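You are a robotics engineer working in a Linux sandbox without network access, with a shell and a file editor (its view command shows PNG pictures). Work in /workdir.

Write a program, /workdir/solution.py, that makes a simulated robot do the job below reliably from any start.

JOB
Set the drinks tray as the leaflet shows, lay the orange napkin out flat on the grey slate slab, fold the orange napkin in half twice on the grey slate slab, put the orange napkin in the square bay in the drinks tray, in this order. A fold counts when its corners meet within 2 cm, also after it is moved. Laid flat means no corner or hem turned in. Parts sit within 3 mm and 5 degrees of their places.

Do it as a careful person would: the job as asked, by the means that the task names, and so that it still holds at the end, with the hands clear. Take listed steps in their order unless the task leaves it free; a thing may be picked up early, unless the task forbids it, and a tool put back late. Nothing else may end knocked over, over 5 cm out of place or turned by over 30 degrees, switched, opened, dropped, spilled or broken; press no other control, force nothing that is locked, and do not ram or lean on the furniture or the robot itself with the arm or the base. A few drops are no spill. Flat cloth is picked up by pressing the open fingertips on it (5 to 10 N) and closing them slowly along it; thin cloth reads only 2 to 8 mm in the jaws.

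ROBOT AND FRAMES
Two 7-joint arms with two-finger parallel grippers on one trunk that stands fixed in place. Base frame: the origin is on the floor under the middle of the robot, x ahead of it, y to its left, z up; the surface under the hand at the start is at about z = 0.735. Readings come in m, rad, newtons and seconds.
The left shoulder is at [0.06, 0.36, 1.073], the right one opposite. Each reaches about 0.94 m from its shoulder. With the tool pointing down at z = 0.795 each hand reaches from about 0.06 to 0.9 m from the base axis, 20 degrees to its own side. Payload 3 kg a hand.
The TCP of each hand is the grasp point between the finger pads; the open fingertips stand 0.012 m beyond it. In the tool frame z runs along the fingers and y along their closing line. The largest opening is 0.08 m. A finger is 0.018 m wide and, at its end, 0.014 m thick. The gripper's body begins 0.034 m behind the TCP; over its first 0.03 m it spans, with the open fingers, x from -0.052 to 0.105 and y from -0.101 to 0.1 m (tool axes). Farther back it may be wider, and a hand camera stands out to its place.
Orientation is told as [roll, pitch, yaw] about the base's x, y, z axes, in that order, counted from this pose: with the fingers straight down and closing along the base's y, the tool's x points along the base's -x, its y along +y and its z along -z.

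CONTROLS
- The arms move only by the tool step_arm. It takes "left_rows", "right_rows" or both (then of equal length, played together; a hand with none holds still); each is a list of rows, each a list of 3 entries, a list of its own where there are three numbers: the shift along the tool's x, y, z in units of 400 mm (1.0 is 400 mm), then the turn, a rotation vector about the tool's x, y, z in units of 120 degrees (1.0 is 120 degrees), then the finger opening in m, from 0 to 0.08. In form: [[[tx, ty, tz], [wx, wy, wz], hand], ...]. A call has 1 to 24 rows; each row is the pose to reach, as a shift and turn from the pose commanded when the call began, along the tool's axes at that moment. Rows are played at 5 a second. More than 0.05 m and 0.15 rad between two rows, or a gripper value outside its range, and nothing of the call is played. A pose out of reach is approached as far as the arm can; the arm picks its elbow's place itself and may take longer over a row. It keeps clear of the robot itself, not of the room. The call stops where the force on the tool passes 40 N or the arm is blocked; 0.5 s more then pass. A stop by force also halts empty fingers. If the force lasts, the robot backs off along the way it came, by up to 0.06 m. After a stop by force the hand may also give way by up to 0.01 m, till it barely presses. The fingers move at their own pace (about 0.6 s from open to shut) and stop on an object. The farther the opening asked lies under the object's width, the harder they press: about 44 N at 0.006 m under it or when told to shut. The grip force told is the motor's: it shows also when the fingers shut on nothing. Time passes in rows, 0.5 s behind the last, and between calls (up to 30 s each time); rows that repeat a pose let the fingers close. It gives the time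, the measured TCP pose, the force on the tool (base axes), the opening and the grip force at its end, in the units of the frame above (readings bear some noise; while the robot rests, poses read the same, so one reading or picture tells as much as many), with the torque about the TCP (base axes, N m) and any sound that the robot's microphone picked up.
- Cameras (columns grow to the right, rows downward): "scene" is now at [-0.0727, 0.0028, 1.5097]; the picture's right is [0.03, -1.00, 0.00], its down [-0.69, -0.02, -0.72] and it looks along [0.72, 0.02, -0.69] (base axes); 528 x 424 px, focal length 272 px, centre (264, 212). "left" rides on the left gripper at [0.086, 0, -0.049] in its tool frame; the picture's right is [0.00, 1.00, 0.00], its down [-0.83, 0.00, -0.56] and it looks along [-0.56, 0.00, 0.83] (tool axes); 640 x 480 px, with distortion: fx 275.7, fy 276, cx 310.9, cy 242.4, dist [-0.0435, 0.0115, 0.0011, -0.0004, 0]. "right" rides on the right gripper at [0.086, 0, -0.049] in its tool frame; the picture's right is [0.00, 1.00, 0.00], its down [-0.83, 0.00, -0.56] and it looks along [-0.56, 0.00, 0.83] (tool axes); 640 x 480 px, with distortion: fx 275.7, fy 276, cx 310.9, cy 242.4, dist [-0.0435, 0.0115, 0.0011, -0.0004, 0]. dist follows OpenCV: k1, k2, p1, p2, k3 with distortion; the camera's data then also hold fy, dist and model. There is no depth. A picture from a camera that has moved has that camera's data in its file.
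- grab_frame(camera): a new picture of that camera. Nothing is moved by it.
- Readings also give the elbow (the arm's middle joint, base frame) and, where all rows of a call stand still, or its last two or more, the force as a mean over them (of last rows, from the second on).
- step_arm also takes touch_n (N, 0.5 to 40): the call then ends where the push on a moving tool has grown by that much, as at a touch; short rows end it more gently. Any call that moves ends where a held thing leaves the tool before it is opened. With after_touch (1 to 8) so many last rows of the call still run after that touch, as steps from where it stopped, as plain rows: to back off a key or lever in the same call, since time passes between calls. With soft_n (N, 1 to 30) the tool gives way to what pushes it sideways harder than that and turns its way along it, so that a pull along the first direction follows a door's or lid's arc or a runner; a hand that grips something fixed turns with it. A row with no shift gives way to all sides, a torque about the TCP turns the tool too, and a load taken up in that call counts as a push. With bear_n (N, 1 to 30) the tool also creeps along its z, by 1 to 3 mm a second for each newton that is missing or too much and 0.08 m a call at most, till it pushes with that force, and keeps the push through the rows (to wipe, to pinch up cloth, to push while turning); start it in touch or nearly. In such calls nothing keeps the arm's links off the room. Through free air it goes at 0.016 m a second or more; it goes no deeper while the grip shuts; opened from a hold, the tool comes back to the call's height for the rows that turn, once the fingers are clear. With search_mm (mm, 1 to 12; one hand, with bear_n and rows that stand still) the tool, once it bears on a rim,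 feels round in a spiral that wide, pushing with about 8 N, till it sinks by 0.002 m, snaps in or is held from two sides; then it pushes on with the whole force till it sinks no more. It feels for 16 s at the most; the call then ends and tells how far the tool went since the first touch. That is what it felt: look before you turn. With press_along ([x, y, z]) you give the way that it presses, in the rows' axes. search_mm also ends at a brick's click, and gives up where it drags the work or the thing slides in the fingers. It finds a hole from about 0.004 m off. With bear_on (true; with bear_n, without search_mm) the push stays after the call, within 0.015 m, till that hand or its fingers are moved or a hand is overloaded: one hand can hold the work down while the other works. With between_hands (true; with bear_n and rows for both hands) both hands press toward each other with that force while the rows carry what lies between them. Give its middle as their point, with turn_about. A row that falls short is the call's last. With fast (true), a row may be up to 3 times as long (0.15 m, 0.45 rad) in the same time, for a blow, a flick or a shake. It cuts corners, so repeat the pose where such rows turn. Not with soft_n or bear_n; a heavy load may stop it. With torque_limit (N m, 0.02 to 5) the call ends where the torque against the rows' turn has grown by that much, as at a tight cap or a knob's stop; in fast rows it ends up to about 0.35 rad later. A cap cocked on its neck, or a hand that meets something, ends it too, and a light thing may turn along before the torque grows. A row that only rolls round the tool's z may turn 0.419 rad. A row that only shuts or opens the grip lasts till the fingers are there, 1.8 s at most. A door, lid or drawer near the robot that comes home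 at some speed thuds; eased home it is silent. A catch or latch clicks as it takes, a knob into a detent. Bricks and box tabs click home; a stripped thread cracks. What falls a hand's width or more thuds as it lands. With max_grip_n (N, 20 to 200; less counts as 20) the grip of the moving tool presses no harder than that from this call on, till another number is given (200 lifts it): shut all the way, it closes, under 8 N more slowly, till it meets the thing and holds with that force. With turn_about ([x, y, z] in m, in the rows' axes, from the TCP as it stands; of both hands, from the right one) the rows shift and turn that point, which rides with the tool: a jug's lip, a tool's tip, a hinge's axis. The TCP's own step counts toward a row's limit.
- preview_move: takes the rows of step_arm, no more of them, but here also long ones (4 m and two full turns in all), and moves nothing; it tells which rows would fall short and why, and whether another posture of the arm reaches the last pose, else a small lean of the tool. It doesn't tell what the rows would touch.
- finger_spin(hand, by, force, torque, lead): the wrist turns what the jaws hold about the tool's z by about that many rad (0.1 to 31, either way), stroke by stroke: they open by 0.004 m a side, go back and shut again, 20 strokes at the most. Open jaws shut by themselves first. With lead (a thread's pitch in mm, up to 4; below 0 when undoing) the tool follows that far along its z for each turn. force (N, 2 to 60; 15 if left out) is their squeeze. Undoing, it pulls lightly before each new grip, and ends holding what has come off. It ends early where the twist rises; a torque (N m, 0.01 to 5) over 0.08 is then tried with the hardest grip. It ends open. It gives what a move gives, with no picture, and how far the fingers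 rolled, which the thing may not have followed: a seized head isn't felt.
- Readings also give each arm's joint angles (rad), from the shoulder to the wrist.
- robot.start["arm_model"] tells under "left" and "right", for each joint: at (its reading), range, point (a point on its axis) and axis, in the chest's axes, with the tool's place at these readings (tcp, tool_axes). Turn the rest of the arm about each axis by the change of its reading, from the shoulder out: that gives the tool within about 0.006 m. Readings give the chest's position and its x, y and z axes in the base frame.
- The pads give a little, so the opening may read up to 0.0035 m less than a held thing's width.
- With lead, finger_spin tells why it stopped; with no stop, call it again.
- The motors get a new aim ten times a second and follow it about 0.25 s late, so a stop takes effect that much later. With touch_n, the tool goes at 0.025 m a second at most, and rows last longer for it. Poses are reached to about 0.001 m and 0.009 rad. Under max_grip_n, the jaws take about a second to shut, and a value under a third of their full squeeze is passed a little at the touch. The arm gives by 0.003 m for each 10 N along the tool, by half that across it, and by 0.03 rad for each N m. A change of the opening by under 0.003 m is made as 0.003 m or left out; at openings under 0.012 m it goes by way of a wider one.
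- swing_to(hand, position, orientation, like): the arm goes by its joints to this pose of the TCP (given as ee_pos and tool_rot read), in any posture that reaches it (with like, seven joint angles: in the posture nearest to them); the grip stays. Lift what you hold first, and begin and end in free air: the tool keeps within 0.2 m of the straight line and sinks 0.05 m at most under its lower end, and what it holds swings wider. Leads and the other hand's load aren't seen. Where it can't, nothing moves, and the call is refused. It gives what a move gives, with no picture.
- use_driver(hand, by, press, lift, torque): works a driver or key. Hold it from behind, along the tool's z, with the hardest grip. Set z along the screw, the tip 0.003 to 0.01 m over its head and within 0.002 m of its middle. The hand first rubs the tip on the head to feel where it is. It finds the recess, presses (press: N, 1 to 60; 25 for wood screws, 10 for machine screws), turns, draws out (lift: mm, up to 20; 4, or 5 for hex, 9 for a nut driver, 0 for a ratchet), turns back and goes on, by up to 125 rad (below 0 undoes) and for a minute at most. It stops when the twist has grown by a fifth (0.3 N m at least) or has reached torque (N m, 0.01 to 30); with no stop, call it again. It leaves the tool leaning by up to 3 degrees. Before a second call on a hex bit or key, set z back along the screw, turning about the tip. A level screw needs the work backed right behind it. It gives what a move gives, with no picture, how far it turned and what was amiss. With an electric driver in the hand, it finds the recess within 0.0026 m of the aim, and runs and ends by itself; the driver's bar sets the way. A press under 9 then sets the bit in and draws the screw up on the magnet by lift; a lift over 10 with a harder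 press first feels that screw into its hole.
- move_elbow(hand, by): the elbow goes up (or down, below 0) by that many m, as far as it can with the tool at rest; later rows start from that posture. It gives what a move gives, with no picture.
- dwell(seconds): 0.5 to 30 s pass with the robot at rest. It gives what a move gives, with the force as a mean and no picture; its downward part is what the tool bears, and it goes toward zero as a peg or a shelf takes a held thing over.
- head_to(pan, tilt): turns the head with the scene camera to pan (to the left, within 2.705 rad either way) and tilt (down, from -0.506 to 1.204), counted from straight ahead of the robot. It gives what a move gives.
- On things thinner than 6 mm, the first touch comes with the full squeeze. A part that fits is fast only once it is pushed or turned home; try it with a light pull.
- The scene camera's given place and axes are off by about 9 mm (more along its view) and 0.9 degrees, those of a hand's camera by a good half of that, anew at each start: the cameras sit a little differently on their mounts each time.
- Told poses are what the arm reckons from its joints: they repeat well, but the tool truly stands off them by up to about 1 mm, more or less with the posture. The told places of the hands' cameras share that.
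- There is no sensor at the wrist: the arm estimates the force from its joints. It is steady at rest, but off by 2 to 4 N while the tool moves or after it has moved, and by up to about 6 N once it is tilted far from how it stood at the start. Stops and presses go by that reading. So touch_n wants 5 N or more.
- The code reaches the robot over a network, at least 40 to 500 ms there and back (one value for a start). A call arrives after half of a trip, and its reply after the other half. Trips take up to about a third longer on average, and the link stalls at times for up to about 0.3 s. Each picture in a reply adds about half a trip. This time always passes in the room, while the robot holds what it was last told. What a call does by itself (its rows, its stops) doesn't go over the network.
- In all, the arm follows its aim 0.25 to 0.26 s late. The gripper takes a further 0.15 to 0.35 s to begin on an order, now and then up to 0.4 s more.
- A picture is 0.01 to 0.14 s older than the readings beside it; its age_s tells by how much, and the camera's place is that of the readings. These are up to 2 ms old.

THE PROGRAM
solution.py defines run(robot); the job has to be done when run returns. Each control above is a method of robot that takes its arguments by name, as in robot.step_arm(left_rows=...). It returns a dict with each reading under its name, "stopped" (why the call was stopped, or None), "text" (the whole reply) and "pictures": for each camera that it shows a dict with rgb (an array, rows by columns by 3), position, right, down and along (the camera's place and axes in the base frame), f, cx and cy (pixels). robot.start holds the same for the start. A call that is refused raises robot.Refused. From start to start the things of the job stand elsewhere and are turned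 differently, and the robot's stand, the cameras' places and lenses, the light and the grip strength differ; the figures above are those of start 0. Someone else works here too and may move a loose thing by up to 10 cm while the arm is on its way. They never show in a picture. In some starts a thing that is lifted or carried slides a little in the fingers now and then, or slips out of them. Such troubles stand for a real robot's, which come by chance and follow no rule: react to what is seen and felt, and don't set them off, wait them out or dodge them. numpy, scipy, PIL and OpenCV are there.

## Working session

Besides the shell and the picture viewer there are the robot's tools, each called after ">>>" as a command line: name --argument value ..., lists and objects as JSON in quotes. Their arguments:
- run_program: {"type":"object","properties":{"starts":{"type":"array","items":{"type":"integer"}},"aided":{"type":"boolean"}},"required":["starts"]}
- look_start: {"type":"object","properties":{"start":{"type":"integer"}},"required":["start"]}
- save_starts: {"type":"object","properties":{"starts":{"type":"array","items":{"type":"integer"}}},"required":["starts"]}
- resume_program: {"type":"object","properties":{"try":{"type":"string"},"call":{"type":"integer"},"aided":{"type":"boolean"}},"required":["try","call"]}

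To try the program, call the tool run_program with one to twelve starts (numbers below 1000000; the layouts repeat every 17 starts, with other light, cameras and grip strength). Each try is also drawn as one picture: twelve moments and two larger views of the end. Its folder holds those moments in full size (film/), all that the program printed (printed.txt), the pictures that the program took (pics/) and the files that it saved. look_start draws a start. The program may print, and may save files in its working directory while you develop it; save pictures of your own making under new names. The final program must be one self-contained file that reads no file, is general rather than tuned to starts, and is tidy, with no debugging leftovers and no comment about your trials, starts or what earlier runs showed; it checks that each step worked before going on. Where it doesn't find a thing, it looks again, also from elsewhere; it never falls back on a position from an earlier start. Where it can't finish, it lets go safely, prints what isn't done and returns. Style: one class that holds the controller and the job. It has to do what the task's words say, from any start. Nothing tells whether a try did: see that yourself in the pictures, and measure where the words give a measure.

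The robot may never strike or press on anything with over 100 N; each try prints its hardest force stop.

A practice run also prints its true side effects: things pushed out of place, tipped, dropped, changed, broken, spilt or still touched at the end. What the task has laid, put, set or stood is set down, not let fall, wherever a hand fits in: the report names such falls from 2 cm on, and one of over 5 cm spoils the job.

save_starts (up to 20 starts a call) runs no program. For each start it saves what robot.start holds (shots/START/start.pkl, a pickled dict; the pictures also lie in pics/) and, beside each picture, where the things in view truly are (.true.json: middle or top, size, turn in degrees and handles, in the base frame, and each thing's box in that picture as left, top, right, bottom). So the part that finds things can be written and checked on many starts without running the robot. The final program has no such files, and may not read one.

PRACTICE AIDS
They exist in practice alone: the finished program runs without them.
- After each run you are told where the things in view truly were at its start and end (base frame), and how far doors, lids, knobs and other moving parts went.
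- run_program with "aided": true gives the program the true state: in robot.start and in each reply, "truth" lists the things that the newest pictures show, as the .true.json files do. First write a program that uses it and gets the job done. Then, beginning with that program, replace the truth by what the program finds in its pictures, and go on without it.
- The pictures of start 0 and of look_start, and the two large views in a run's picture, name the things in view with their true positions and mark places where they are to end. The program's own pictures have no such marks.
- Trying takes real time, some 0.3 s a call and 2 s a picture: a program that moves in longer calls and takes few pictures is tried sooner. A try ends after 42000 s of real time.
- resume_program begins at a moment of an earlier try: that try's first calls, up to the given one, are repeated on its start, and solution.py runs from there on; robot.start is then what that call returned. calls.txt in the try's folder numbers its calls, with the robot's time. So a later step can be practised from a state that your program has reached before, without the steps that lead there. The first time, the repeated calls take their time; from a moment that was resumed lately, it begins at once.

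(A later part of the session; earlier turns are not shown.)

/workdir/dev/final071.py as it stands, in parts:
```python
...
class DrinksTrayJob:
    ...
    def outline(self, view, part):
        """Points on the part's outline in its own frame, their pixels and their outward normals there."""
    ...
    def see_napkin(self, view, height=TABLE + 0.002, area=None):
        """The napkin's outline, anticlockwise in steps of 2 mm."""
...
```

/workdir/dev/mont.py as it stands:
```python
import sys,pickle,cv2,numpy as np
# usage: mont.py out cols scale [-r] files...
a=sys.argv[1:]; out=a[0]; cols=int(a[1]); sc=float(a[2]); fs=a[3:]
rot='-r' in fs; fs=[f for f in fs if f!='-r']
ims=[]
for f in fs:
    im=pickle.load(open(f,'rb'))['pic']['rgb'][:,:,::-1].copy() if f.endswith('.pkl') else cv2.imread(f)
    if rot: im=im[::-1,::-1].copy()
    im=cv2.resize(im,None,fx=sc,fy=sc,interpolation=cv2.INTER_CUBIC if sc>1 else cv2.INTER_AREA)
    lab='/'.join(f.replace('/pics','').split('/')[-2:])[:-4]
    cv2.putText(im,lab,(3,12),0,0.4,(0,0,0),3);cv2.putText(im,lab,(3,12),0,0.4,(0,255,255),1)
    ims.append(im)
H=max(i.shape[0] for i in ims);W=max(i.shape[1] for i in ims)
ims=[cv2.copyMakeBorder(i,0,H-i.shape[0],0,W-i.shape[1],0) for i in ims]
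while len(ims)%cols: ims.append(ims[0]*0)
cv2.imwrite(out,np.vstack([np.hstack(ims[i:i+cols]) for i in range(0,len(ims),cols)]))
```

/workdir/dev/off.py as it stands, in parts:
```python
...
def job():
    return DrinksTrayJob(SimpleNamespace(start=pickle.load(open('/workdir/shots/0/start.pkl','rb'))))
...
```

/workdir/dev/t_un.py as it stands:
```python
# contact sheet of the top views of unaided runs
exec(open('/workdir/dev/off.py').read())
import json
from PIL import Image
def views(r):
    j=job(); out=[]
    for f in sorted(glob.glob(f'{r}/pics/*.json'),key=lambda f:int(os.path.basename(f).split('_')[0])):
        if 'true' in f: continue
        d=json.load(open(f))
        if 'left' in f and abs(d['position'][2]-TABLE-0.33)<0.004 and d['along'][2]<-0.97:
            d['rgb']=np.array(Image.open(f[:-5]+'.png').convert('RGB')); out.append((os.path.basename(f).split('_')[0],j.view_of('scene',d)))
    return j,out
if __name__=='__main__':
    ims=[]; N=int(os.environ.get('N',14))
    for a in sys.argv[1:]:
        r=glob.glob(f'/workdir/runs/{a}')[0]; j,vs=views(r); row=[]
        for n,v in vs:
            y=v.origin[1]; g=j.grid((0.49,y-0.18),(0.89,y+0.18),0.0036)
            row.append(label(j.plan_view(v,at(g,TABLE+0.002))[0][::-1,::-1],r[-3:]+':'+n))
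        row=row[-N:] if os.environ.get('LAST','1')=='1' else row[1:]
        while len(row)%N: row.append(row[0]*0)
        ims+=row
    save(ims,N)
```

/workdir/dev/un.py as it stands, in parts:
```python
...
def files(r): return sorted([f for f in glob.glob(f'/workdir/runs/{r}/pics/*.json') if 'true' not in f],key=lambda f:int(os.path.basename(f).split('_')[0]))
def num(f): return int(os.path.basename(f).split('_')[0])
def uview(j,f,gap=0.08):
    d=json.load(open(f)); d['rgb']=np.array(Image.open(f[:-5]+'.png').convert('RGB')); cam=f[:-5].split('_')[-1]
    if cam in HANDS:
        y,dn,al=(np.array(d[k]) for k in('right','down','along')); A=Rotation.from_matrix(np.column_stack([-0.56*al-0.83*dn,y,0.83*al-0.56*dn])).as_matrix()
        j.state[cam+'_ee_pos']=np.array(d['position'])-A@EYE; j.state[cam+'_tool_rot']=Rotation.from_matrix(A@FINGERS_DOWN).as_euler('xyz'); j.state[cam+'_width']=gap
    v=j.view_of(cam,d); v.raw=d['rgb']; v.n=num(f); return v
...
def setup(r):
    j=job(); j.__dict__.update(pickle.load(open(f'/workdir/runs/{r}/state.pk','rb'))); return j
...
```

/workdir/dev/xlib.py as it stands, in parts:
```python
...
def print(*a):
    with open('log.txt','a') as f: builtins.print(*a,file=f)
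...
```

>>> run_program --starts '[226,227,228,229,230,231,232,233,234,235,236,237]'

```text
start 226: the program ran to its end; ended at 1862 s after 743 calls; force stops 0; side effects: none; picture: runs/071_start226/film.png
truly, at the start (base frame, m): walnut drinks tray middle [0.797, 0.003, 0.746], turned 90.0 degrees; walnut wine decanter middle [0.843, -0.369, 0.799], turned 52.0 degrees; amber glass stopper middle [0.926, -0.279, 0.753], turned -37.0 degrees; green liqueur glass middle [0.557, 0.003, 0.762], turned -32.0 degrees; green liqueur glass middle [0.633, 0.037, 0.762], turned 76.0 degrees; green liqueur glass middle [0.766, -0.281, 0.762], turned 75.0 degrees; green liqueur glass middle [0.621, -0.059, 0.762], turned 174.0 degrees; green liqueur glass middle [0.601, -0.139, 0.762], turned -96.0 degrees; green liqueur glass middle [0.623, -0.248, 0.762], turned -113.0 degrees; yellow olive pot middle [0.664, -0.352, 0.759], turned -106.0 degrees; yellow pot lid middle [0.571, -0.369, 0.75], turned -63.0 degrees; orange napkin middle [0.715, 0.344, 0.754], its own corners [[0.753, 0.38, 0.736], [0.753, 0.28, 0.75], [0.736, 0.302, 0.783], [0.684, 0.44, 0.738]], 25% lying open; square bay in the drinks tray top [0.798, -0.092, 0.743], turned 90.0 degrees; wooden stopper ring middle [0.738, -0.342, 0.743], turned -90.0 degrees; brass acorn cap middle [0.785, 0.515, 0.747], turned -90.0 degrees; green roof middle [0.645, 0.597, 0.759], turned -90.0 degrees
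truly, at the end (base frame, m): walnut drinks tray middle [0.797, 0.003, 0.746], turned 90.0 degrees; walnut wine decanter middle [0.751, 0.039, 0.807], turned 85.0 degrees; amber glass stopper middle [0.751, 0.039, 0.875], turned -37.0 degrees; green liqueur glass middle [0.796, 0.166, 0.77], turned -1.0 degrees; green liqueur glass middle [0.861, 0.166, 0.77], turned 46.0 degrees; green liqueur glass middle [0.732, 0.109, 0.77], turned 90.0 degrees; green liqueur glass middle [0.797, 0.11, 0.77], turned 144.0 degrees; green liqueur glass middle [0.86, 0.109, 0.77], turned -119.0 degrees; green liqueur glass middle [0.732, 0.164, 0.77], turned -112.0 degrees; yellow olive pot middle [0.846, 0.039, 0.767], turned -74.0 degrees; yellow pot lid middle [0.846, 0.04, 0.799], turned -33.0 degrees; orange napkin middle [0.79, -0.096, 0.747], its own corners [[0.722, -0.154, 0.75], [0.723, -0.155, 0.749], [0.718, -0.151, 0.745], [0.734, -0.156, 0.76]], 26% lying open; grey slate slab top [0.72, 0.313, 0.735], turned 0.0 degrees; square bay in the drinks tray top [0.798, -0.092, 0.743], turned 90.0 degrees; small round cheese middle [0.58, 0.742, 0.756], turned 120.0 degrees; green roof middle [0.645, 0.597, 0.759], turned -90.0 degrees

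start 227: the program ran to its end; ended at 1769 s after 689 calls; force stops 0; side effects: none; picture: runs/071_start227/film.png
truly, at the start (base frame, m): walnut drinks tray middle [0.784, 0.026, 0.746], turned 84.0 degrees; walnut wine decanter middle [0.866, -0.254, 0.799], turned -49.0 degrees; amber glass stopper middle [0.676, -0.226, 0.754], turned -113.0 degrees; green liqueur glass middle [0.597, 0.161, 0.762], turned -55.0 degrees; green liqueur glass middle [0.536, 0.058, 0.762], turned -69.0 degrees; green liqueur glass middle [0.607, 0.055, 0.762], turned 174.0 degrees; green liqueur glass middle [0.568, -0.043, 0.762], turned 148.0 degrees; green liqueur glass middle [0.613, -0.131, 0.762], turned -89.0 degrees; green liqueur glass middle [0.587, -0.191, 0.762], turned -71.0 degrees; yellow olive pot middle [0.658, -0.309, 0.759], turned -86.0 degrees; yellow pot lid middle [0.573, -0.287, 0.75], turned -155.0 degrees; orange napkin middle [0.657, 0.37, 0.75], its own corners [[0.692, 0.431, 0.736], [0.697, 0.324, 0.75], [0.679, 0.343, 0.788], [0.585, 0.461, 0.736]], 33% lying open; grey slate slab top [0.72, 0.363, 0.735], turned 0.0 degrees; square bay in the drinks tray top [0.774, -0.069, 0.743], turned 84.0 degrees; wooden stopper ring middle [0.676, -0.226, 0.743], turned -113.0 degrees; brass acorn cap middle [0.785, 0.565, 0.747], turned -90.0 degrees
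truly, at the end (base frame, m): walnut drinks tray middle [0.784, 0.026, 0.746], turned 84.0 degrees; walnut wine decanter middle [0.744, 0.066, 0.807], turned -41.0 degrees; amber glass stopper middle [0.744, 0.067, 0.875], turned -76.0 degrees; green liqueur glass middle [0.86, 0.124, 0.77], turned -77.0 degrees; green liqueur glass middle [0.739, 0.194, 0.77], turned -54.0 degrees; green liqueur glass middle [0.796, 0.132, 0.77], turned -179.0 degrees; green liqueur glass middle [0.732, 0.139, 0.77], turned 133.0 degrees; green liqueur glass middle [0.866, 0.18, 0.77], turned -64.0 degrees; green liqueur glass middle [0.802, 0.187, 0.77], turned -37.0 degrees; yellow olive pot middle [0.838, 0.056, 0.767], turned -93.0 degrees; yellow pot lid middle [0.837, 0.056, 0.799], turned -170.0 degrees; orange napkin middle [0.768, -0.071, 0.747], its own corners [[0.695, -0.121, 0.753], [0.696, -0.121, 0.75], [0.699, -0.121, 0.744], [0.699, -0.119, 0.758]], 26% lying open; grey slate slab top [0.72, 0.363, 0.735], turned 0.0 degrees; square bay in the drinks tray top [0.774, -0.069, 0.743], turned 84.0 degrees; green roof middle [0.645, 0.647, 0.759], turned -90.0 degrees; small round cheese middle [0.58, 0.792, 0.756], turned 120.0 degrees

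start 228: the program ran to its end; ended at 1134 s after 490 calls; force stops 0; side effects: none; picture: runs/071_start228/film.png
truly, at the start (base frame, m): walnut drinks tray middle [0.796, -0.062, 0.746], turned -95.0 degrees; walnut wine decanter middle [0.809, -0.423, 0.799], turned 0.0 degrees; amber glass stopper middle [0.839, -0.353, 0.753], turned 96.0 degrees; green liqueur glass middle [0.626, -0.166, 0.762], turned 102.0 degrees; green liqueur glass middle [0.645, -0.313, 0.762], turned 56.0 degrees; green liqueur glass middle [0.619, 0.042, 0.762], turned -50.0 degrees; green liqueur glass middle [0.562, -0.064, 0.762], turned 146.0 degrees; green liqueur glass middle [0.558, -0.181, 0.762], turned -93.0 degrees; green liqueur glass middle [0.556, -0.262, 0.762], turned 139.0 degrees; yellow olive pot middle [0.721, -0.313, 0.759], turned -95.0 degrees; yellow pot lid middle [0.602, -0.403, 0.75], turned 170.0 degrees; orange napkin middle [0.685, 0.235, 0.756], its own corners [[0.687, 0.289, 0.736], [0.732, 0.204, 0.742], [0.737, 0.234, 0.766], [0.595, 0.302, 0.736]], 26% lying open; square bay in the drinks tray top [0.805, 0.033, 0.743], turned -95.0 degrees; brass acorn cap middle [0.785, 0.465, 0.747], turned -90.0 degrees; wooden stopper ring middle [0.738, -0.392, 0.743], turned -90.0 degrees; green roof middle [0.645, 0.547, 0.759], turned -90.0 degrees
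truly, at the end (base frame, m): walnut drinks tray middle [0.796, -0.062, 0.746], turned -95.0 degrees; walnut wine decanter middle [0.839, -0.102, 0.807], turned 25.0 degrees; amber glass stopper middle [0.839, -0.102, 0.874], turned 111.0 degrees; green liqueur glass middle [0.845, -0.229, 0.77], turned 102.0 degrees; green liqueur glass middle [0.849, -0.173, 0.77], turned 38.0 degrees; green liqueur glass middle [0.785, -0.168, 0.77], turned -96.0 degrees; green liqueur glass middle [0.781, -0.224, 0.77], turned 116.0 degrees; green liqueur glass middle [0.722, -0.162, 0.77], turned -121.0 degrees; green liqueur glass middle [0.717, -0.217, 0.77], turned 132.0 degrees; yellow olive pot middle [0.743, -0.094, 0.767], turned -168.0 degrees; yellow pot lid middle [0.742, -0.094, 0.799], turned 162.0 degrees; orange napkin middle [0.795, 0.029, 0.746], its own corners [[0.716, -0.012, 0.749], [0.723, -0.022, 0.744], [0.726, -0.027, 0.749], [0.721, -0.025, 0.75]], 27% lying open; grey slate slab top [0.72, 0.263, 0.735], turned 0.0 degrees; square bay in the drinks tray top [0.805, 0.032, 0.743], turned -95.0 degrees; small round cheese middle [0.58, 0.692, 0.756], turned 120.0 degrees; green roof middle [0.645, 0.547, 0.759], turned -90.0 degrees

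start 229: the program ran to its end; ended at 964 s after 420 calls; force stops 0; side effects: orange napkin on the floor; picture: runs/071_start229/film.png
truly, at the start (base frame, m): walnut drinks tray middle [0.793, 0.004, 0.746], turned -88.0 degrees; walnut wine decanter middle [0.907, -0.344, 0.799], turned 169.0 degrees; amber glass stopper middle [0.617, -0.217, 0.753], turned -92.0 degrees; green liqueur glass middle [0.596, 0.097, 0.762], turned -56.0 degrees; green liqueur glass middle [0.628, -0.077, 0.762], turned 160.0 degrees; green liqueur glass middle [0.526, 0.054, 0.762], turned 71.0 degrees; green liqueur glass middle [0.555, -0.261, 0.762], turned -85.0 degrees; green liqueur glass middle [0.55, -0.09, 0.762], turned 7.0 degrees; green liqueur glass middle [0.602, 0.004, 0.762], turned -50.0 degrees; yellow olive pot middle [0.771, -0.268, 0.759], turned -87.0 degrees; yellow pot lid middle [0.692, -0.273, 0.75], turned 161.0 degrees; orange napkin middle [0.647, 0.312, 0.752], its own corners [[0.67, 0.363, 0.736], [0.694, 0.277, 0.736], [0.654, 0.297, 0.772], [0.587, 0.408, 0.736]], 33% lying open; grey slate slab top [0.72, 0.313, 0.735], turned 0.0 degrees; square bay in the drinks tray top [0.789, 0.099, 0.743], turned -88.0 degrees; wooden stopper ring middle [0.738, -0.342, 0.743], turned -90.0 degrees
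truly, at the end (base frame, m): walnut drinks tray middle [0.793, 0.004, 0.746], turned -88.0 degrees; walnut wine decanter middle [0.841, -0.029, 0.807], turned -176.0 degrees; amber glass stopper middle [0.841, -0.029, 0.874], turned -1.0 degrees; green liqueur glass middle [0.798, -0.102, 0.77], turned -71.0 degrees; green liqueur glass middle [0.86, -0.1, 0.77], turned 170.0 degrees; green liqueur glass middle [0.736, -0.161, 0.77], turned 40.0 degrees; green liqueur glass middle [0.799, -0.157, 0.77], turned -86.0 degrees; green liqueur glass middle [0.734, -0.104, 0.77], turned -22.0 degrees; green liqueur glass middle [0.864, -0.155, 0.77], turned -103.0 degrees; yellow olive pot middle [0.744, -0.034, 0.767], turned -96.0 degrees; yellow pot lid middle [0.744, -0.034, 0.799], turned 161.0 degrees; orange napkin middle [0.502, 0.203, 0.009], its own corners [[0.48, 0.373, 0.013], [0.481, 0.153, 0.001], [0.486, 0.053, 0.007], [0.514, 0.218, 0.037]], 35% lying open; grey slate slab top [0.72, 0.313, 0.735], turned 0.0 degrees; square bay in the drinks tray top [0.789, 0.099, 0.743], turned -88.0 degrees; small round cheese middle [0.58, 0.742, 0.756], turned 120.0 degrees; green roof middle [0.645, 0.597, 0.759], turned -90.0 degrees
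Not done: lay the napkin out flat, fold the napkin twice, put the napkin in the bay (the napkin is nowhere within reach)

start 230: the program ran to its end; ended at 1219 s after 530 calls; force stops 0; side effects: none; picture: runs/071_start230/film.png
truly, at the start (base frame, m): walnut drinks tray middle [0.803, -0.017, 0.746], turned 87.0 degrees; walnut wine decanter middle [0.884, -0.361, 0.799], turned -11.0 degrees; amber glass stopper middle [0.697, -0.4, 0.753], turned -45.0 degrees; green liqueur glass middle [0.561, 0.101, 0.762], turned -4.0 degrees; green liqueur glass middle [0.64, 0.024, 0.762], turned -141.0 degrees; green liqueur glass middle [0.56, -0.046, 0.762], turned -86.0 degrees; green liqueur glass middle [0.599, -0.128, 0.762], turned 152.0 degrees; green liqueur glass middle [0.615, -0.254, 0.762], turned 70.0 degrees; green liqueur glass middle [0.554, -0.198, 0.762], turned -175.0 degrees; yellow olive pot middle [0.65, -0.333, 0.759], turned -87.0 degrees; yellow pot lid middle [0.566, -0.366, 0.75], turned 29.0 degrees; orange napkin middle [0.692, 0.366, 0.75], its own corners [[0.723, 0.416, 0.736], [0.732, 0.325, 0.748], [0.63, 0.233, 0.736], [0.643, 0.466, 0.736]], 40% lying open; grey slate slab top [0.72, 0.313, 0.735], turned 0.0 degrees; square bay in the drinks tray top [0.798, -0.112, 0.743], turned 87.0 degrees; wooden stopper ring middle [0.738, -0.342, 0.743], turned -90.0 degrees
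truly, at the end (base frame, m): walnut drinks tray middle [0.803, -0.017, 0.746], turned 87.0 degrees; walnut wine decanter middle [0.759, 0.021, 0.807], turned -25.0 degrees; amber glass stopper middle [0.759, 0.021, 0.874], turned -118.0 degrees; green liqueur glass middle [0.808, 0.088, 0.77], turned -26.0 degrees; green liqueur glass middle [0.872, 0.086, 0.77], turned 151.0 degrees; green liqueur glass middle [0.812, 0.145, 0.77], turned -56.0 degrees; green liqueur glass middle [0.875, 0.142, 0.77], turned -156.0 degrees; green liqueur glass middle [0.748, 0.147, 0.77], turned 72.0 degrees; green liqueur glass middle [0.745, 0.093, 0.77], turned -159.0 degrees; yellow olive pot middle [0.854, 0.017, 0.767], turned -170.0 degrees; yellow pot lid middle [0.854, 0.017, 0.799], turned -32.0 degrees; orange napkin middle [0.79, -0.116, 0.747], its own corners [[0.713, -0.164, 0.746], [0.722, -0.171, 0.744], [0.72, -0.168, 0.749], [0.72, -0.171, 0.744]], 26% lying open; grey slate slab top [0.72, 0.313, 0.735], turned 0.0 degrees; square bay in the drinks tray top [0.797, -0.112, 0.743], turned 87.0 degrees; small round cheese middle [0.58, 0.742, 0.756], turned 120.0 degrees; green roof middle [0.645, 0.597, 0.759], turned -90.0 degrees

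start 231: the program ran to its end; ended at 1074 s after 474 calls; force stops 0; side effects: none; picture: runs/071_start231/film.png
truly, at the start (base frame, m): walnut drinks tray middle [0.801, -0.05, 0.746], turned -91.0 degrees; walnut wine decanter middle [0.888, -0.373, 0.799], turned 174.0 degrees; amber glass stopper middle [0.852, -0.294, 0.753], turned -105.0 degrees; green liqueur glass middle [0.636, 0.05, 0.762], turned -133.0 degrees; green liqueur glass middle [0.622, -0.015, 0.762], turned -96.0 degrees; green liqueur glass middle [0.533, 0.066, 0.762], turned 41.0 degrees; green liqueur glass middle [0.622, -0.116, 0.762], turned 70.0 degrees; green liqueur glass middle [0.553, -0.155, 0.762], turned 115.0 degrees; green liqueur glass middle [0.907, -0.304, 0.762], turned 174.0 degrees; yellow olive pot middle [0.635, -0.347, 0.759], turned 26.0 degrees; yellow pot lid middle [0.587, -0.241, 0.75], turned 91.0 degrees; orange napkin middle [0.643, 0.247, 0.751], its own corners [[0.661, 0.297, 0.736], [0.706, 0.228, 0.751], [0.694, 0.243, 0.757], [0.561, 0.328, 0.736]], 31% lying open; grey slate slab top [0.72, 0.313, 0.735], turned 0.0 degrees; square bay in the drinks tray top [0.803, 0.045, 0.743], turned -91.0 degrees; brass acorn cap middle [0.785, 0.515, 0.747], turned -90.0 degrees; green roof middle [0.645, 0.597, 0.759], turned -90.0 degrees
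truly, at the end (base frame, m): walnut drinks tray middle [0.801, -0.05, 0.746], turned -91.0 degrees; walnut wine decanter middle [0.846, -0.087, 0.807], turned -178.0 degrees; amber glass stopper middle [0.847, -0.087, 0.876], turned -60.0 degrees; green liqueur glass middle [0.862, -0.213, 0.77], turned -125.0 degrees; green liqueur glass middle [0.798, -0.211, 0.77], turned -66.0 degrees; green liqueur glass middle [0.734, -0.21, 0.77], turned 78.0 degrees; green liqueur glass middle [0.798, -0.155, 0.77], turned 62.0 degrees; green liqueur glass middle [0.734, -0.154, 0.77], turned 85.0 degrees; green liqueur glass middle [0.862, -0.158, 0.77], turned -141.0 degrees; yellow olive pot middle [0.749, -0.084, 0.767], turned 18.0 degrees; yellow pot lid middle [0.75, -0.084, 0.799], turned 75.0 degrees; orange napkin middle [0.796, 0.04, 0.746], its own corners [[0.725, -0.014, 0.745], [0.728, -0.015, 0.744], [0.733, -0.018, 0.756], [0.727, -0.016, 0.745]], 26% lying open; grey slate slab top [0.72, 0.313, 0.735], turned 0.0 degrees; square bay in the drinks tray top [0.803, 0.045, 0.743], turned -91.0 degrees; small round cheese middle [0.58, 0.742, 0.756], turned 120.0 degrees; green roof middle [0.645, 0.597, 0.759], turned -90.0 degrees

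start 232: the program ran to its end; ended at 1509 s after 586 calls; force stops 0; side effects: none; picture: runs/071_start232/film.png
truly, at the start (base frame, m): walnut drinks tray middle [0.787, -0.067, 0.746], turned -94.0 degrees; walnut wine decanter middle [0.807, -0.332, 0.799], turned -94.0 degrees; amber glass stopper middle [0.735, -0.323, 0.754], turned -86.0 degrees; green liqueur glass middle [0.598, 0.119, 0.762], turned -100.0 degrees; green liqueur glass middle [0.607, 0.017, 0.762], turned 115.0 degrees; green liqueur glass middle [0.534, 0.018, 0.762], turned 168.0 degrees; green liqueur glass middle [0.569, -0.131, 0.762], turned 104.0 degrees; green liqueur glass middle [0.534, -0.219, 0.762], turned -2.0 degrees; green liqueur glass middle [0.604, -0.21, 0.762], turned -153.0 degrees; yellow olive pot middle [0.67, -0.368, 0.759], turned -89.0 degrees; yellow pot lid middle [0.58, -0.338, 0.75], turned -36.0 degrees; orange napkin middle [0.685, 0.237, 0.75], its own corners [[0.693, 0.295, 0.736], [0.732, 0.222, 0.738], [0.739, 0.235, 0.761], [0.588, 0.304, 0.736]], 30% lying open; grey slate slab top [0.72, 0.313, 0.735], turned 0.0 degrees; square bay in the drinks tray top [0.793, 0.028, 0.743], turned -94.0 degrees; wooden stopper ring middle [0.735, -0.323, 0.743], turned -86.0 degrees; green roof middle [0.645, 0.597, 0.759], turned -90.0 degrees
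truly, at the end (base frame, m): walnut drinks tray middle [0.787, -0.067, 0.746], turned -94.0 degrees; walnut wine decanter middle [0.831, -0.106, 0.807], turned -72.0 degrees; amber glass stopper middle [0.831, -0.105, 0.875], turned -4.0 degrees; green liqueur glass middle [0.78, -0.173, 0.77], turned -120.0 degrees; green liqueur glass middle [0.844, -0.178, 0.77], turned 137.0 degrees; green liqueur glass middle [0.716, -0.169, 0.77], turned 123.0 degrees; green liqueur glass middle [0.777, -0.229, 0.77], turned 81.0 degrees; green liqueur glass middle [0.713, -0.224, 0.77], turned -23.0 degrees; green liqueur glass middle [0.841, -0.232, 0.77], turned -113.0 degrees; yellow olive pot middle [0.735, -0.1, 0.767], turned -99.0 degrees; yellow pot lid middle [0.735, -0.101, 0.799], turned -44.0 degrees; orange napkin middle [0.785, 0.024, 0.746], its own corners [[0.72, -0.033, 0.75], [0.713, -0.029, 0.744], [0.715, -0.029, 0.75], [0.716, -0.03, 0.751]], 26% lying open; grey slate slab top [0.72, 0.313, 0.735], turned 0.0 degrees; square bay in the drinks tray top [0.793, 0.028, 0.743], turned -94.0 degrees; small round cheese middle [0.58, 0.742, 0.756], turned 120.0 degrees; green roof middle [0.645, 0.597, 0.759], turned -90.0 degrees

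start 233: the program ran to its end; ended at 1567 s after 577 calls; force stops 0; side effects: none; picture: runs/071_start233/film.png
truly, at the start (base frame, m): walnut drinks tray middle [0.757, -0.132, 0.746], turned -91.0 degrees; walnut wine decanter middle [0.906, -0.432, 0.799], turned -146.0 degrees; amber glass stopper middle [0.808, -0.366, 0.754], turned -91.0 degrees; green liqueur glass middle [0.605, -0.034, 0.762], turned -47.0 degrees; green liqueur glass middle [0.536, -0.023, 0.762], turned 109.0 degrees; green liqueur glass middle [0.569, -0.122, 0.762], turned -4.0 degrees; green liqueur glass middle [0.565, -0.214, 0.762], turned 117.0 degrees; green liqueur glass middle [0.606, -0.292, 0.762], turned -87.0 degrees; green liqueur glass middle [0.655, -0.38, 0.762], turned -109.0 degrees; yellow olive pot middle [0.652, -0.459, 0.759], turned -99.0 degrees; yellow pot lid middle [0.569, -0.412, 0.75], turned -89.0 degrees; orange napkin middle [0.728, 0.174, 0.75], its own corners [[0.736, 0.236, 0.736], [0.811, 0.16, 0.736], [0.711, 0.05, 0.759], [0.628, 0.253, 0.736]], 42% lying open; grey slate slab top [0.72, 0.213, 0.735], turned 0.0 degrees; square bay in the drinks tray top [0.759, -0.037, 0.743], turned -91.0 degrees; wooden stopper ring middle [0.808, -0.366, 0.743], turned -91.0 degrees; brass acorn cap middle [0.785, 0.415, 0.747], turned -90.0 degrees
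truly, at the end (base frame, m): walnut drinks tray middle [0.757, -0.132, 0.746], turned -91.0 degrees; walnut wine decanter middle [0.802, -0.169, 0.807], turned -175.0 degrees; amber glass stopper middle [0.802, -0.17, 0.875], turned -98.0 degrees; green liqueur glass middle [0.754, -0.237, 0.77], turned -7.0 degrees; green liqueur glass middle [0.69, -0.293, 0.77], turned 152.0 degrees; green liqueur glass middle [0.753, -0.295, 0.77], turned 18.0 degrees; green liqueur glass middle [0.69, -0.236, 0.77], turned 95.0 degrees; green liqueur glass middle [0.817, -0.296, 0.77], turned 8.0 degrees; green liqueur glass middle [0.818, -0.239, 0.77], turned -116.0 degrees; yellow olive pot middle [0.705, -0.167, 0.767], turned -115.0 degrees; yellow pot lid middle [0.706, -0.168, 0.799], turned -97.0 degrees; orange napkin middle [0.751, -0.042, 0.747], its own corners [[0.688, -0.104, 0.75], [0.684, -0.1, 0.745], [0.684, -0.097, 0.745], [0.683, -0.103, 0.751]], 26% lying open; grey slate slab top [0.72, 0.213, 0.735], turned 0.0 degrees; square bay in the drinks tray top [0.759, -0.037, 0.743], turned -91.0 degrees; small round cheese middle [0.58, 0.642, 0.756], turned 120.0 degrees; small round cheese middle [0.58, 0.712, 0.756], turned 50.0 degrees

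start 234: the program ran to its end; ended at 3464 s after 1265 calls; force stops 0; side effects: none; picture: runs/071_start234/film.png
truly, at the start (base frame, m): walnut drinks tray middle [0.799, -0.103, 0.746], turned 92.0 degrees; walnut wine decanter middle [0.841, -0.406, 0.799], turned 28.0 degrees; amber glass stopper middle [0.753, -0.501, 0.753], turned 50.0 degrees; green liqueur glass middle [0.538, -0.016, 0.762], turned -107.0 degrees; green liqueur glass middle [0.645, -0.248, 0.762], turned 76.0 degrees; green liqueur glass middle [0.616, 0.008, 0.762], turned -79.0 degrees; green liqueur glass middle [0.645, -0.137, 0.762], turned 66.0 degrees; green liqueur glass middle [0.723, -0.357, 0.762], turned -143.0 degrees; green liqueur glass middle [0.614, -0.384, 0.762], turned 167.0 degrees; yellow olive pot middle [0.558, -0.459, 0.759], turned -83.0 degrees; yellow pot lid middle [0.526, -0.315, 0.75], turned -26.0 degrees; orange napkin middle [0.731, 0.203, 0.749], its own corners [[0.772, 0.239, 0.736], [0.773, 0.151, 0.753], [0.736, 0.153, 0.74], [0.659, 0.297, 0.737]], 36% lying open; grey slate slab top [0.72, 0.213, 0.735], turned 0.0 degrees; square bay in the drinks tray top [0.802, -0.198, 0.743], turned 92.0 degrees; brass acorn cap middle [0.785, 0.415, 0.747], turned -90.0 degrees; brass acorn cap middle [0.84, 0.415, 0.747], turned -90.0 degrees
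truly, at the end (base frame, m): walnut drinks tray middle [0.799, -0.103, 0.746], turned 92.0 degrees; walnut wine decanter middle [0.752, -0.07, 0.807], turned 49.0 degrees; amber glass stopper middle [0.752, -0.069, 0.874], turned 42.0 degrees; green liqueur glass middle [0.795, 0.059, 0.77], turned -69.0 degrees; green liqueur glass middle [0.732, 0.001, 0.77], turned 85.0 degrees; green liqueur glass middle [0.858, 0.061, 0.77], turned -42.0 degrees; green liqueur glass middle [0.859, 0.005, 0.77], turned 72.0 degrees; green liqueur glass middle [0.796, 0.004, 0.77], turned -87.0 degrees; green liqueur glass middle [0.731, 0.057, 0.77], turned 174.0 degrees; yellow olive pot middle [0.849, -0.065, 0.767], turned -129.0 degrees; yellow pot lid middle [0.849, -0.064, 0.799], turned 7.0 degrees; orange napkin middle [0.795, -0.204, 0.747], its own corners [[0.73, -0.267, 0.749], [0.73, -0.267, 0.744], [0.733, -0.261, 0.76], [0.727, -0.255, 0.757]], 26% lying open; grey slate slab top [0.72, 0.213, 0.735], turned 0.0 degrees; square bay in the drinks tray top [0.802, -0.198, 0.743], turned 92.0 degrees; small round cheese middle [0.58, 0.642, 0.756], turned 120.0 degrees; small round cheese middle [0.58, 0.712, 0.756], turned 50.0 degrees

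start 235: the program ran to its end; ended at 1152 s after 495 calls; force stops 0; side effects: none; picture: runs/071_start235/film.png
truly, at the start (base frame, m): walnut drinks tray middle [0.793, -0.068, 0.746], turned -86.0 degrees; walnut wine decanter middle [0.918, -0.332, 0.799], turned 164.0 degrees; amber glass stopper middle [0.844, -0.331, 0.753], turned 90.0 degrees; green liqueur glass middle [0.604, 0.103, 0.762], turned -145.0 degrees; green liqueur glass middle [0.636, -0.005, 0.762], turned 97.0 degrees; green liqueur glass middle [0.538, 0.013, 0.762], turned 127.0 degrees; green liqueur glass middle [0.634, -0.094, 0.762], turned 107.0 degrees; green liqueur glass middle [0.577, -0.184, 0.762], turned 81.0 degrees; green liqueur glass middle [0.563, -0.09, 0.762], turned -43.0 degrees; yellow olive pot middle [0.655, -0.33, 0.759], turned -96.0 degrees; yellow pot lid middle [0.566, -0.291, 0.75], turned -46.0 degrees; orange napkin middle [0.68, 0.356, 0.753], its own corners [[0.709, 0.403, 0.736], [0.736, 0.315, 0.746], [0.737, 0.331, 0.743], [0.625, 0.449, 0.736]], 27% lying open; grey slate slab top [0.72, 0.313, 0.735], turned 0.0 degrees; square bay in the drinks tray top [0.786, 0.026, 0.743], turned -86.0 degrees; wooden stopper ring middle [0.738, -0.342, 0.743], turned -90.0 degrees; green roof middle [0.645, 0.597, 0.759], turned -90.0 degrees
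truly, at the end (base frame, m): walnut drinks tray middle [0.792, -0.069, 0.746], turned -86.0 degrees; walnut wine decanter middle [0.841, -0.101, 0.807], turned 154.0 degrees; amber glass stopper middle [0.84, -0.101, 0.874], turned 112.0 degrees; green liqueur glass middle [0.799, -0.175, 0.77], turned 176.0 degrees; green liqueur glass middle [0.867, -0.226, 0.77], turned 98.0 degrees; green liqueur glass middle [0.739, -0.235, 0.77], turned 98.0 degrees; green liqueur glass middle [0.863, -0.171, 0.77], turned 142.0 degrees; green liqueur glass middle [0.804, -0.23, 0.77], turned 75.0 degrees; green liqueur glass middle [0.735, -0.18, 0.77], turned -72.0 degrees; yellow olive pot middle [0.745, -0.108, 0.767], turned -96.0 degrees; yellow pot lid middle [0.744, -0.109, 0.799], turned -39.0 degrees; orange napkin middle [0.78, 0.02, 0.746], its own corners [[0.726, -0.044, 0.757], [0.715, -0.044, 0.744], [0.712, -0.038, 0.744], [0.717, -0.043, 0.753]], 26% lying open; grey slate slab top [0.72, 0.313, 0.735], turned 0.0 degrees; square bay in the drinks tray top [0.786, 0.026, 0.743], turned -86.0 degrees; small round cheese middle [0.58, 0.742, 0.756], turned 120.0 degrees; green roof middle [0.645, 0.597, 0.759], turned -90.0 degrees

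start 236: the program ran to its end; ended at 1050 s after 455 calls; force stops 0; side effects: none; picture: runs/071_start236/film.png
truly, at the start (base frame, m): walnut drinks tray middle [0.781, -0.096, 0.746], turned -87.0 degrees; walnut wine decanter middle [0.86, -0.349, 0.799], turned -13.0 degrees; amber glass stopper middle [0.753, -0.334, 0.754], turned -82.0 degrees; green liqueur glass middle [0.55, 0.077, 0.762], turned 142.0 degrees; green liqueur glass middle [0.624, -0.284, 0.762], turned 11.0 degrees; green liqueur glass middle [0.561, -0.024, 0.762], turned -105.0 degrees; green liqueur glass middle [0.577, -0.103, 0.762], turned 87.0 degrees; green liqueur glass middle [0.558, -0.167, 0.762], turned -171.0 degrees; green liqueur glass middle [0.555, -0.288, 0.762], turned -122.0 degrees; yellow olive pot middle [0.666, -0.362, 0.759], turned -89.0 degrees; yellow pot lid middle [0.569, -0.383, 0.75], turned 128.0 degrees; orange napkin middle [0.693, 0.332, 0.75], its own corners [[0.708, 0.388, 0.736], [0.747, 0.304, 0.738], [0.74, 0.32, 0.769], [0.608, 0.416, 0.736]], 32% lying open; grey slate slab top [0.72, 0.313, 0.735], turned 0.0 degrees; square bay in the drinks tray top [0.776, -0.001, 0.743], turned -87.0 degrees; wooden stopper ring middle [0.753, -0.334, 0.743], turned -82.0 degrees
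truly, at the end (base frame, m): walnut drinks tray middle [0.781, -0.096, 0.746], turned -87.0 degrees; walnut wine decanter middle [0.829, -0.13, 0.807], turned -14.0 degrees; amber glass stopper middle [0.829, -0.13, 0.874], turned -8.0 degrees; green liqueur glass middle [0.725, -0.262, 0.77], turned 113.0 degrees; green liqueur glass middle [0.849, -0.199, 0.77], turned 34.0 degrees; green liqueur glass middle [0.785, -0.202, 0.77], turned -97.0 degrees; green liqueur glass middle [0.853, -0.255, 0.77], turned 108.0 degrees; green liqueur glass middle [0.788, -0.257, 0.77], turned -170.0 degrees; green liqueur glass middle [0.722, -0.206, 0.77], turned -129.0 degrees; yellow olive pot middle [0.733, -0.135, 0.767], turned -126.0 degrees; yellow pot lid middle [0.733, -0.135, 0.799], turned 120.0 degrees; orange napkin middle [0.769, -0.006, 0.746], its own corners [[0.712, -0.07, 0.75], [0.703, -0.069, 0.746], [0.703, -0.066, 0.751], [0.706, -0.068, 0.751]], 26% lying open; grey slate slab top [0.72, 0.313, 0.735], turned 0.0 degrees; square bay in the drinks tray top [0.776, -0.001, 0.743], turned -87.0 degrees; small round cheese middle [0.58, 0.742, 0.756], turned 120.0 degrees; green roof middle [0.645, 0.597, 0.759], turned -90.0 degrees

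start 237: the program ran to its end; ended at 1456 s after 526 calls; force stops 1, the hardest at 40 N; side effects: none; picture: runs/071_start237/film.png
truly, at the start (base frame, m): walnut drinks tray middle [0.787, -0.064, 0.746], turned -86.0 degrees; walnut wine decanter middle [0.815, -0.323, 0.799], turned -10.0 degrees; amber glass stopper middle [0.85, -0.394, 0.753], turned 45.0 degrees; green liqueur glass middle [0.595, 0.117, 0.762], turned -90.0 degrees; green liqueur glass middle [0.606, 0.052, 0.762], turned 85.0 degrees; green liqueur glass middle [0.618, -0.01, 0.762], turned 125.0 degrees; green liqueur glass middle [0.583, -0.085, 0.762], turned -84.0 degrees; green liqueur glass middle [0.624, -0.2, 0.762], turned 56.0 degrees; green liqueur glass middle [0.56, -0.296, 0.762], turned -47.0 degrees; yellow olive pot middle [0.662, -0.349, 0.759], turned -81.0 degrees; yellow pot lid middle [0.577, -0.382, 0.75], turned -60.0 degrees; orange napkin middle [0.665, 0.297, 0.751], its own corners [[0.682, 0.332, 0.736], [0.73, 0.276, 0.747], [0.708, 0.279, 0.769], [0.584, 0.379, 0.736]], 30% lying open; square bay in the drinks tray top [0.781, 0.031, 0.743], turned -86.0 degrees
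truly, at the end (base frame, m): walnut drinks tray middle [0.787, -0.064, 0.746], turned -86.0 degrees; walnut wine decanter middle [0.836, -0.096, 0.807], turned 6.0 degrees; amber glass stopper middle [0.836, -0.096, 0.875], turned 61.0 degrees; green liqueur glass middle [0.797, -0.226, 0.77], turned -120.0 degrees; green liqueur glass middle [0.794, -0.17, 0.77], turned 18.0 degrees; green liqueur glass middle [0.862, -0.221, 0.77], turned 140.0 degrees; green liqueur glass middle [0.73, -0.175, 0.77], turned -91.0 degrees; green liqueur glass middle [0.857, -0.166, 0.77], turned 29.0 degrees; green liqueur glass middle [0.734, -0.23, 0.77], turned -48.0 degrees; yellow olive pot middle [0.74, -0.103, 0.767], turned -59.0 degrees; yellow pot lid middle [0.74, -0.104, 0.799], turned -60.0 degrees; orange napkin middle [0.775, 0.026, 0.746], its own corners [[0.708, -0.03, 0.746], [0.712, -0.036, 0.744], [0.715, -0.039, 0.749], [0.711, -0.036, 0.749]], 26% lying open; grey slate slab top [0.72, 0.313, 0.735], turned 0.0 degrees; square bay in the drinks tray top [0.781, 0.031, 0.743], turned -86.0 degrees; small round cheese middle [0.58, 0.742, 0.756], turned 120.0 degrees; green roof middle [0.645, 0.597, 0.759], turned -90.0 degrees
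```

```bash
cd /workdir; cat > dev/gaps2.py <<'E'
import numpy as np
E={226:[[0.722,-0.154,0.75],[0.723,-0.155,0.749],[0.718,-0.151,0.745],[0.734,-0.156,0.76]],
227:[[0.695,-0.121,0.753],[0.696,-0.121,0.75],[0.699,-0.121,0.744],[0.699,-0.119,0.758]],
228:[[0.716,-0.012,0.749],[0.723,-0.022,0.744],[0.726,-0.027,0.749],[0.721,-0.025,0.75]],
230:[[0.713,-0.164,0.746],[0.722,-0.171,0.744],[0.72,-0.168,0.749],[0.72,-0.171,0.744]],
231:[[0.725,-0.014,0.745],[0.728,-0.015,0.744],[0.733,-0.018,0.756],[0.727,-0.016,0.745]],
232:[[0.72,-0.033,0.75],[0.713,-0.029,0.744],[0.715,-0.029,0.75],[0.716,-0.03,0.751]],
233:[[0.688,-0.104,0.75],[0.684,-0.1,0.745],[0.684,-0.097,0.745],[0.683,-0.103,0.751]],
234:[[0.73,-0.267,0.749],[0.73,-0.267,0.744],[0.733,-0.261,0.76],[0.727,-0.255,0.757]],
235:[[0.726,-0.044,0.757],[0.715,-0.044,0.744],[0.712,-0.038,0.744],[0.717,-0.043,0.753]],
236:[[0.712,-0.07,0.75],[0.703,-0.069,0.746],[0.703,-0.066,0.751],[0.706,-0.068,0.751]],
237:[[0.708,-0.03,0.746],[0.712,-0.036,0.744],[0.715,-0.039,0.749],[0.711,-0.036,0.749]]}
for k,C in E.items():
    C=np.array(C); D=np.linalg.norm(C[:,None]-C[None],axis=-1); print(k,np.round(D.max()*1e3,1),np.round(np.linalg.norm((C[:,None]-C[None])[...,:2],axis=-1).max()*1e3,1))
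E
python3 dev/gaps2.py; N=14 python3 dev/t_un.py 071_start229
```

```text
226 22.5 16.8
227 14.1 4.5
228 18.0 18.0
230 11.6 11.4
231 14.2 8.9
232 10.0 8.1
233 9.5 8.1
234 17.9 12.4
235 20.0 15.2
236 9.9 9.8
237 11.8 11.4
```

```bash
cd /workdir
python3 - <<'E'
exec(open('/workdir/dev/un.py').read())
r='071_start229'
calls={int(l.split()[0]):l.split()[1] for l in open(f'/workdir/runs/{r}/calls.txt')}
g=[int(l.split()[0]) for l in open(f'/workdir/runs/{r}/calls.txt') if 'grab_frame' in l]
F=[f for f in files(r) if num(f)>0]; j=job(); s=''
for f,c in list(zip(F,g))[-24:]:
    v=uview(j,f); P=v.tool[0] if v.camera!='scene' else np.zeros(3); s+=f'{v.n}{v.camera[0]} c{c} t{float(calls[c]):.0f} ({P[0]:.2f},{P[1]:.2f},{P[2]:.2f}) | '
print(s)
E
python3 dev/mont.py v/a.png 4 0.7 $(ls runs/071_start229/pics/*.png | sort -V | tail -20 | head -16)
```

```text
331r c290 t580 (0.59,0.16,0.93) | 333r c292 t585 (0.66,0.24,0.81) | 345l c303 t630 (0.65,0.41,0.96) | 351l c308 t646 (0.68,0.34,0.82) | 363r c319 t694 (0.59,0.16,0.93) | 365r c321 t702 (0.66,0.25,0.82) | 373r c328 t715 (0.66,0.24,0.81) | 380r c335 t728 (0.67,0.24,0.82) | 389l c343 t748 (0.75,0.35,0.99) | 401r c355 t783 (0.59,0.17,0.93) | 404r c357 t789 (0.55,0.26,0.82) | 415l c368 t820 (0.65,0.41,0.96) | 418l c371 t827 (0.64,0.41,0.82) | 426s c378 t853 (0.00,0.00,0.00) | 431l c383 t867 (0.65,0.41,0.96) | 439l c391 t891 (0.75,0.35,0.99) | 444r c395 t905 (0.53,0.17,0.81) | 451r c402 t922 (0.53,0.16,0.82) | 457l c408 t938 (0.75,0.35,0.99) | 459l c410 t941 (0.72,0.23,0.99) | 461l c412 t943 (0.72,0.45,0.99) | 463l c414 t947 (0.78,0.11,0.93) | 465l c416 t950 (0.61,0.10,0.93) | 469r c419 t960 (0.61,-0.12,0.93) | 
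```

View /workdir/v/a.png

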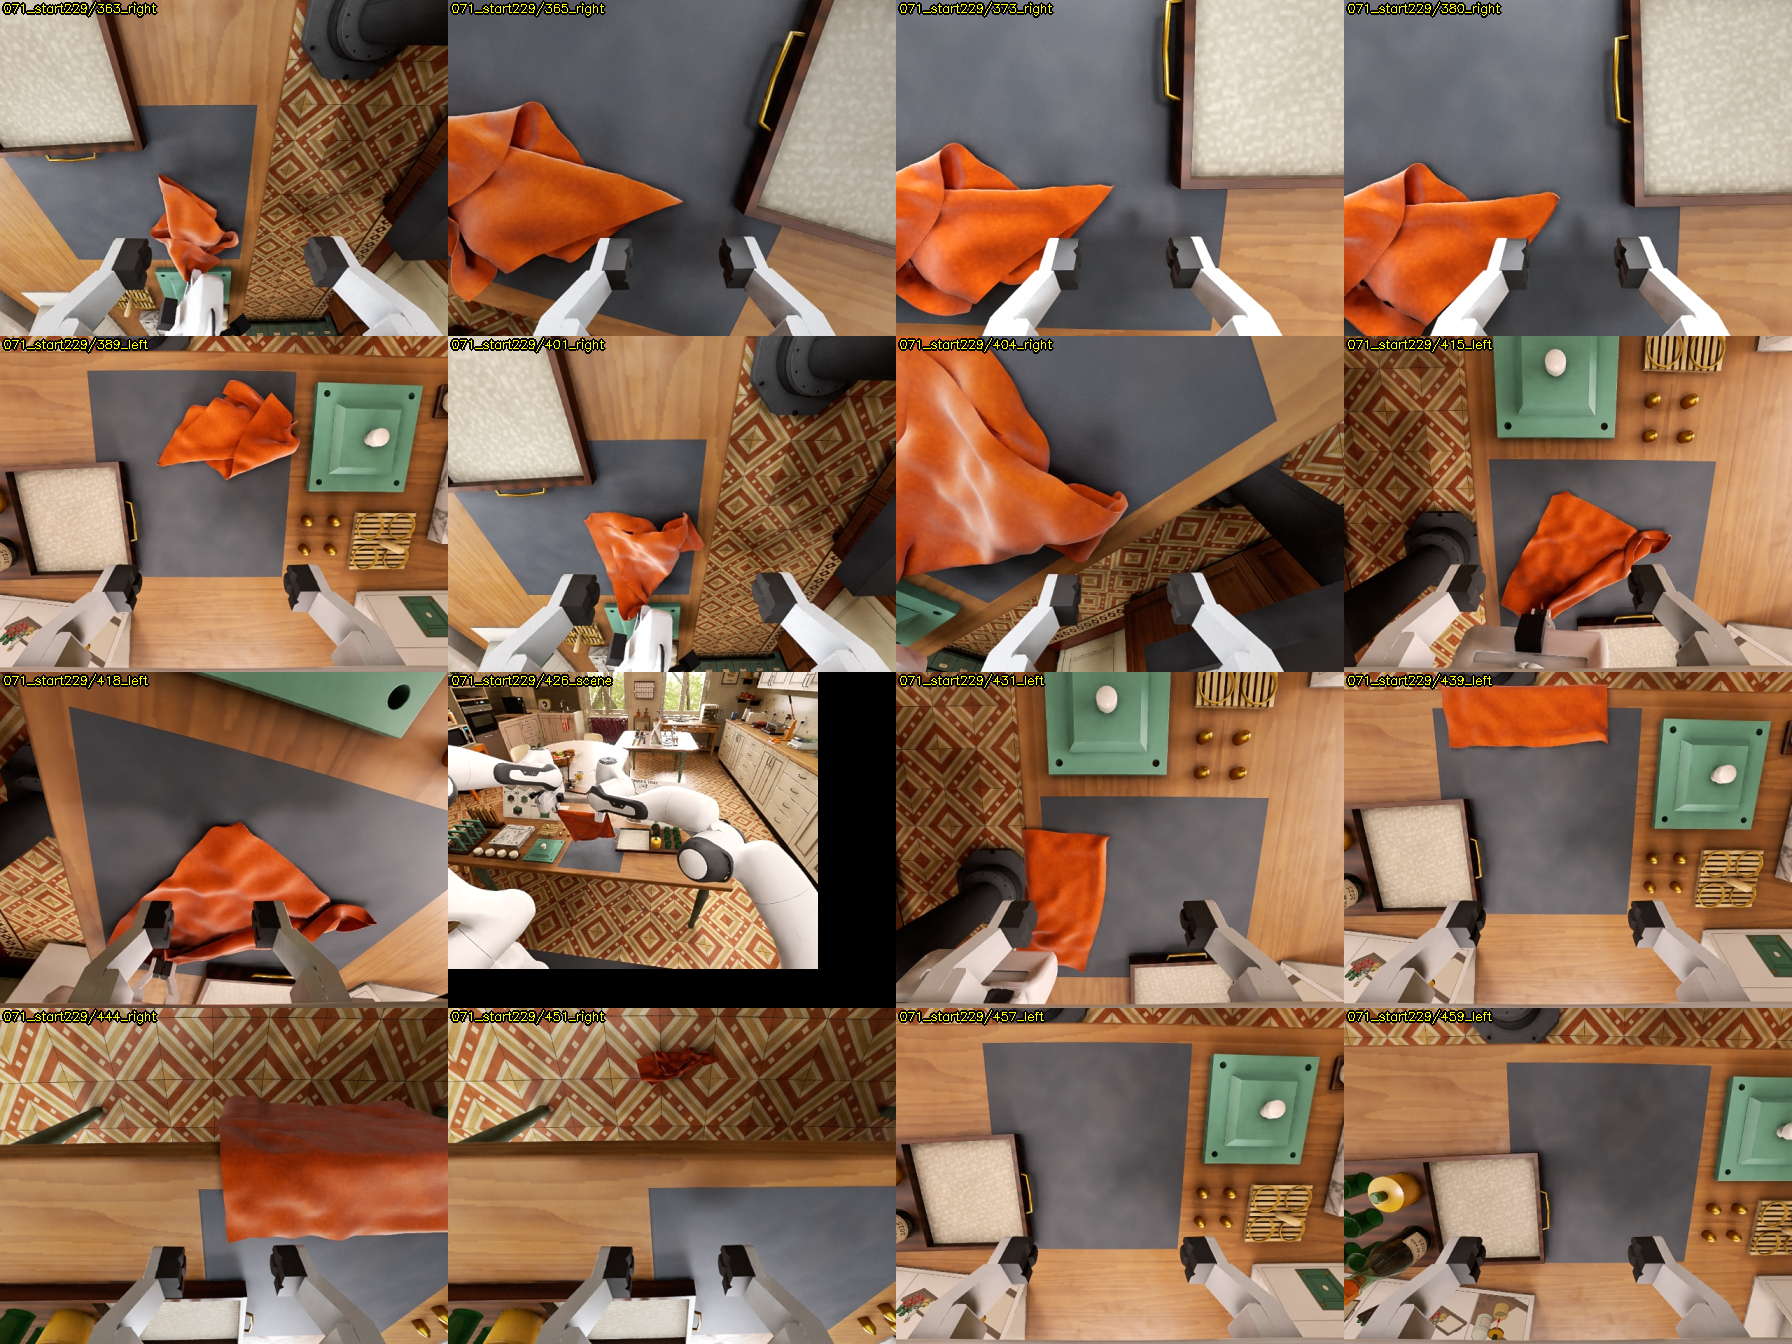

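```bash
cd /workdir; (python3 dev/t_flap0.py 071_start2{26,27,28,29,30,31} > /tmp/a.txt 2>&1 & python3 dev/t_flap0.py 071_start2{32,33,34,35,36,37} > /tmp/b.txt 2>&1; wait); cat > dev/t_lay.py <<'E'
exec(open('/workdir/dev/un.py').read())
for r in sys.argv[1:]:
    j=setup(r); F=files(r); out=[]
    for i,f in enumerate(F):
        if f.endswith('scene.json') and i and not F[i+1].endswith('scene.json') and num(f)>200:
            v=uview(j,F[i+1]); n=j.see_napkin(v)
            if abs(v.tool[0][2]-0.96)>0.03 or not n: continue
            m=j.see_napkin(uview(j,F[i+2]))
            out.append(f"{v.n}:{n.share:.2f}/{np.ptp(n.outline[:,0])*1e3:.0f}>{m.share if m else 0:.2f}"+('*' if n.outline[:,0].min()>j.edge+0.008 else ''))
    print(r[-3:],' '.join(out),flush=True)
E
python3 dev/t_lay.py 071_start2{26,27,28,29,30,31,32,33,34,35,36,37} 067_start216 | cut -c1-400; ls runs/0[45]*/log.txt | wc -l
```

```text
226 385:0.61/185>0.59 445:0.55/216>0.54* 494:0.69/184>0.68 575:0.71/192>0.70
227 398:0.57/180>0.61
228 356:0.73/199>0.72
229 431:0.42/134>0.33
230 378:0.67/182>0.67
231 332:0.58/181>0.60
232 401:0.60/181>0.59
233 320:0.71/192>0.73 449:0.71/192>0.73
234 450:0.67/187>0.69 547:0.71/192>0.73 747:0.71/194>0.73 842:0.71/191>0.72 951:0.73/195>0.75 1086:0.68/189>0.70
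235 362:0.77/206>0.79
236 318:0.76/205>0.76
237 390:0.71/197>0.72
216 356:0.42/164>0.42* 460:0.62/180>0.65 652:0.69/191>0.71 739:0.76/199>0.76 826:0.76/201>0.76 931:0.72/202>0.73 1162:0.75/265>0.73* 1238:0.62/171>0.61 1420:0.62/173>0.62
35
```

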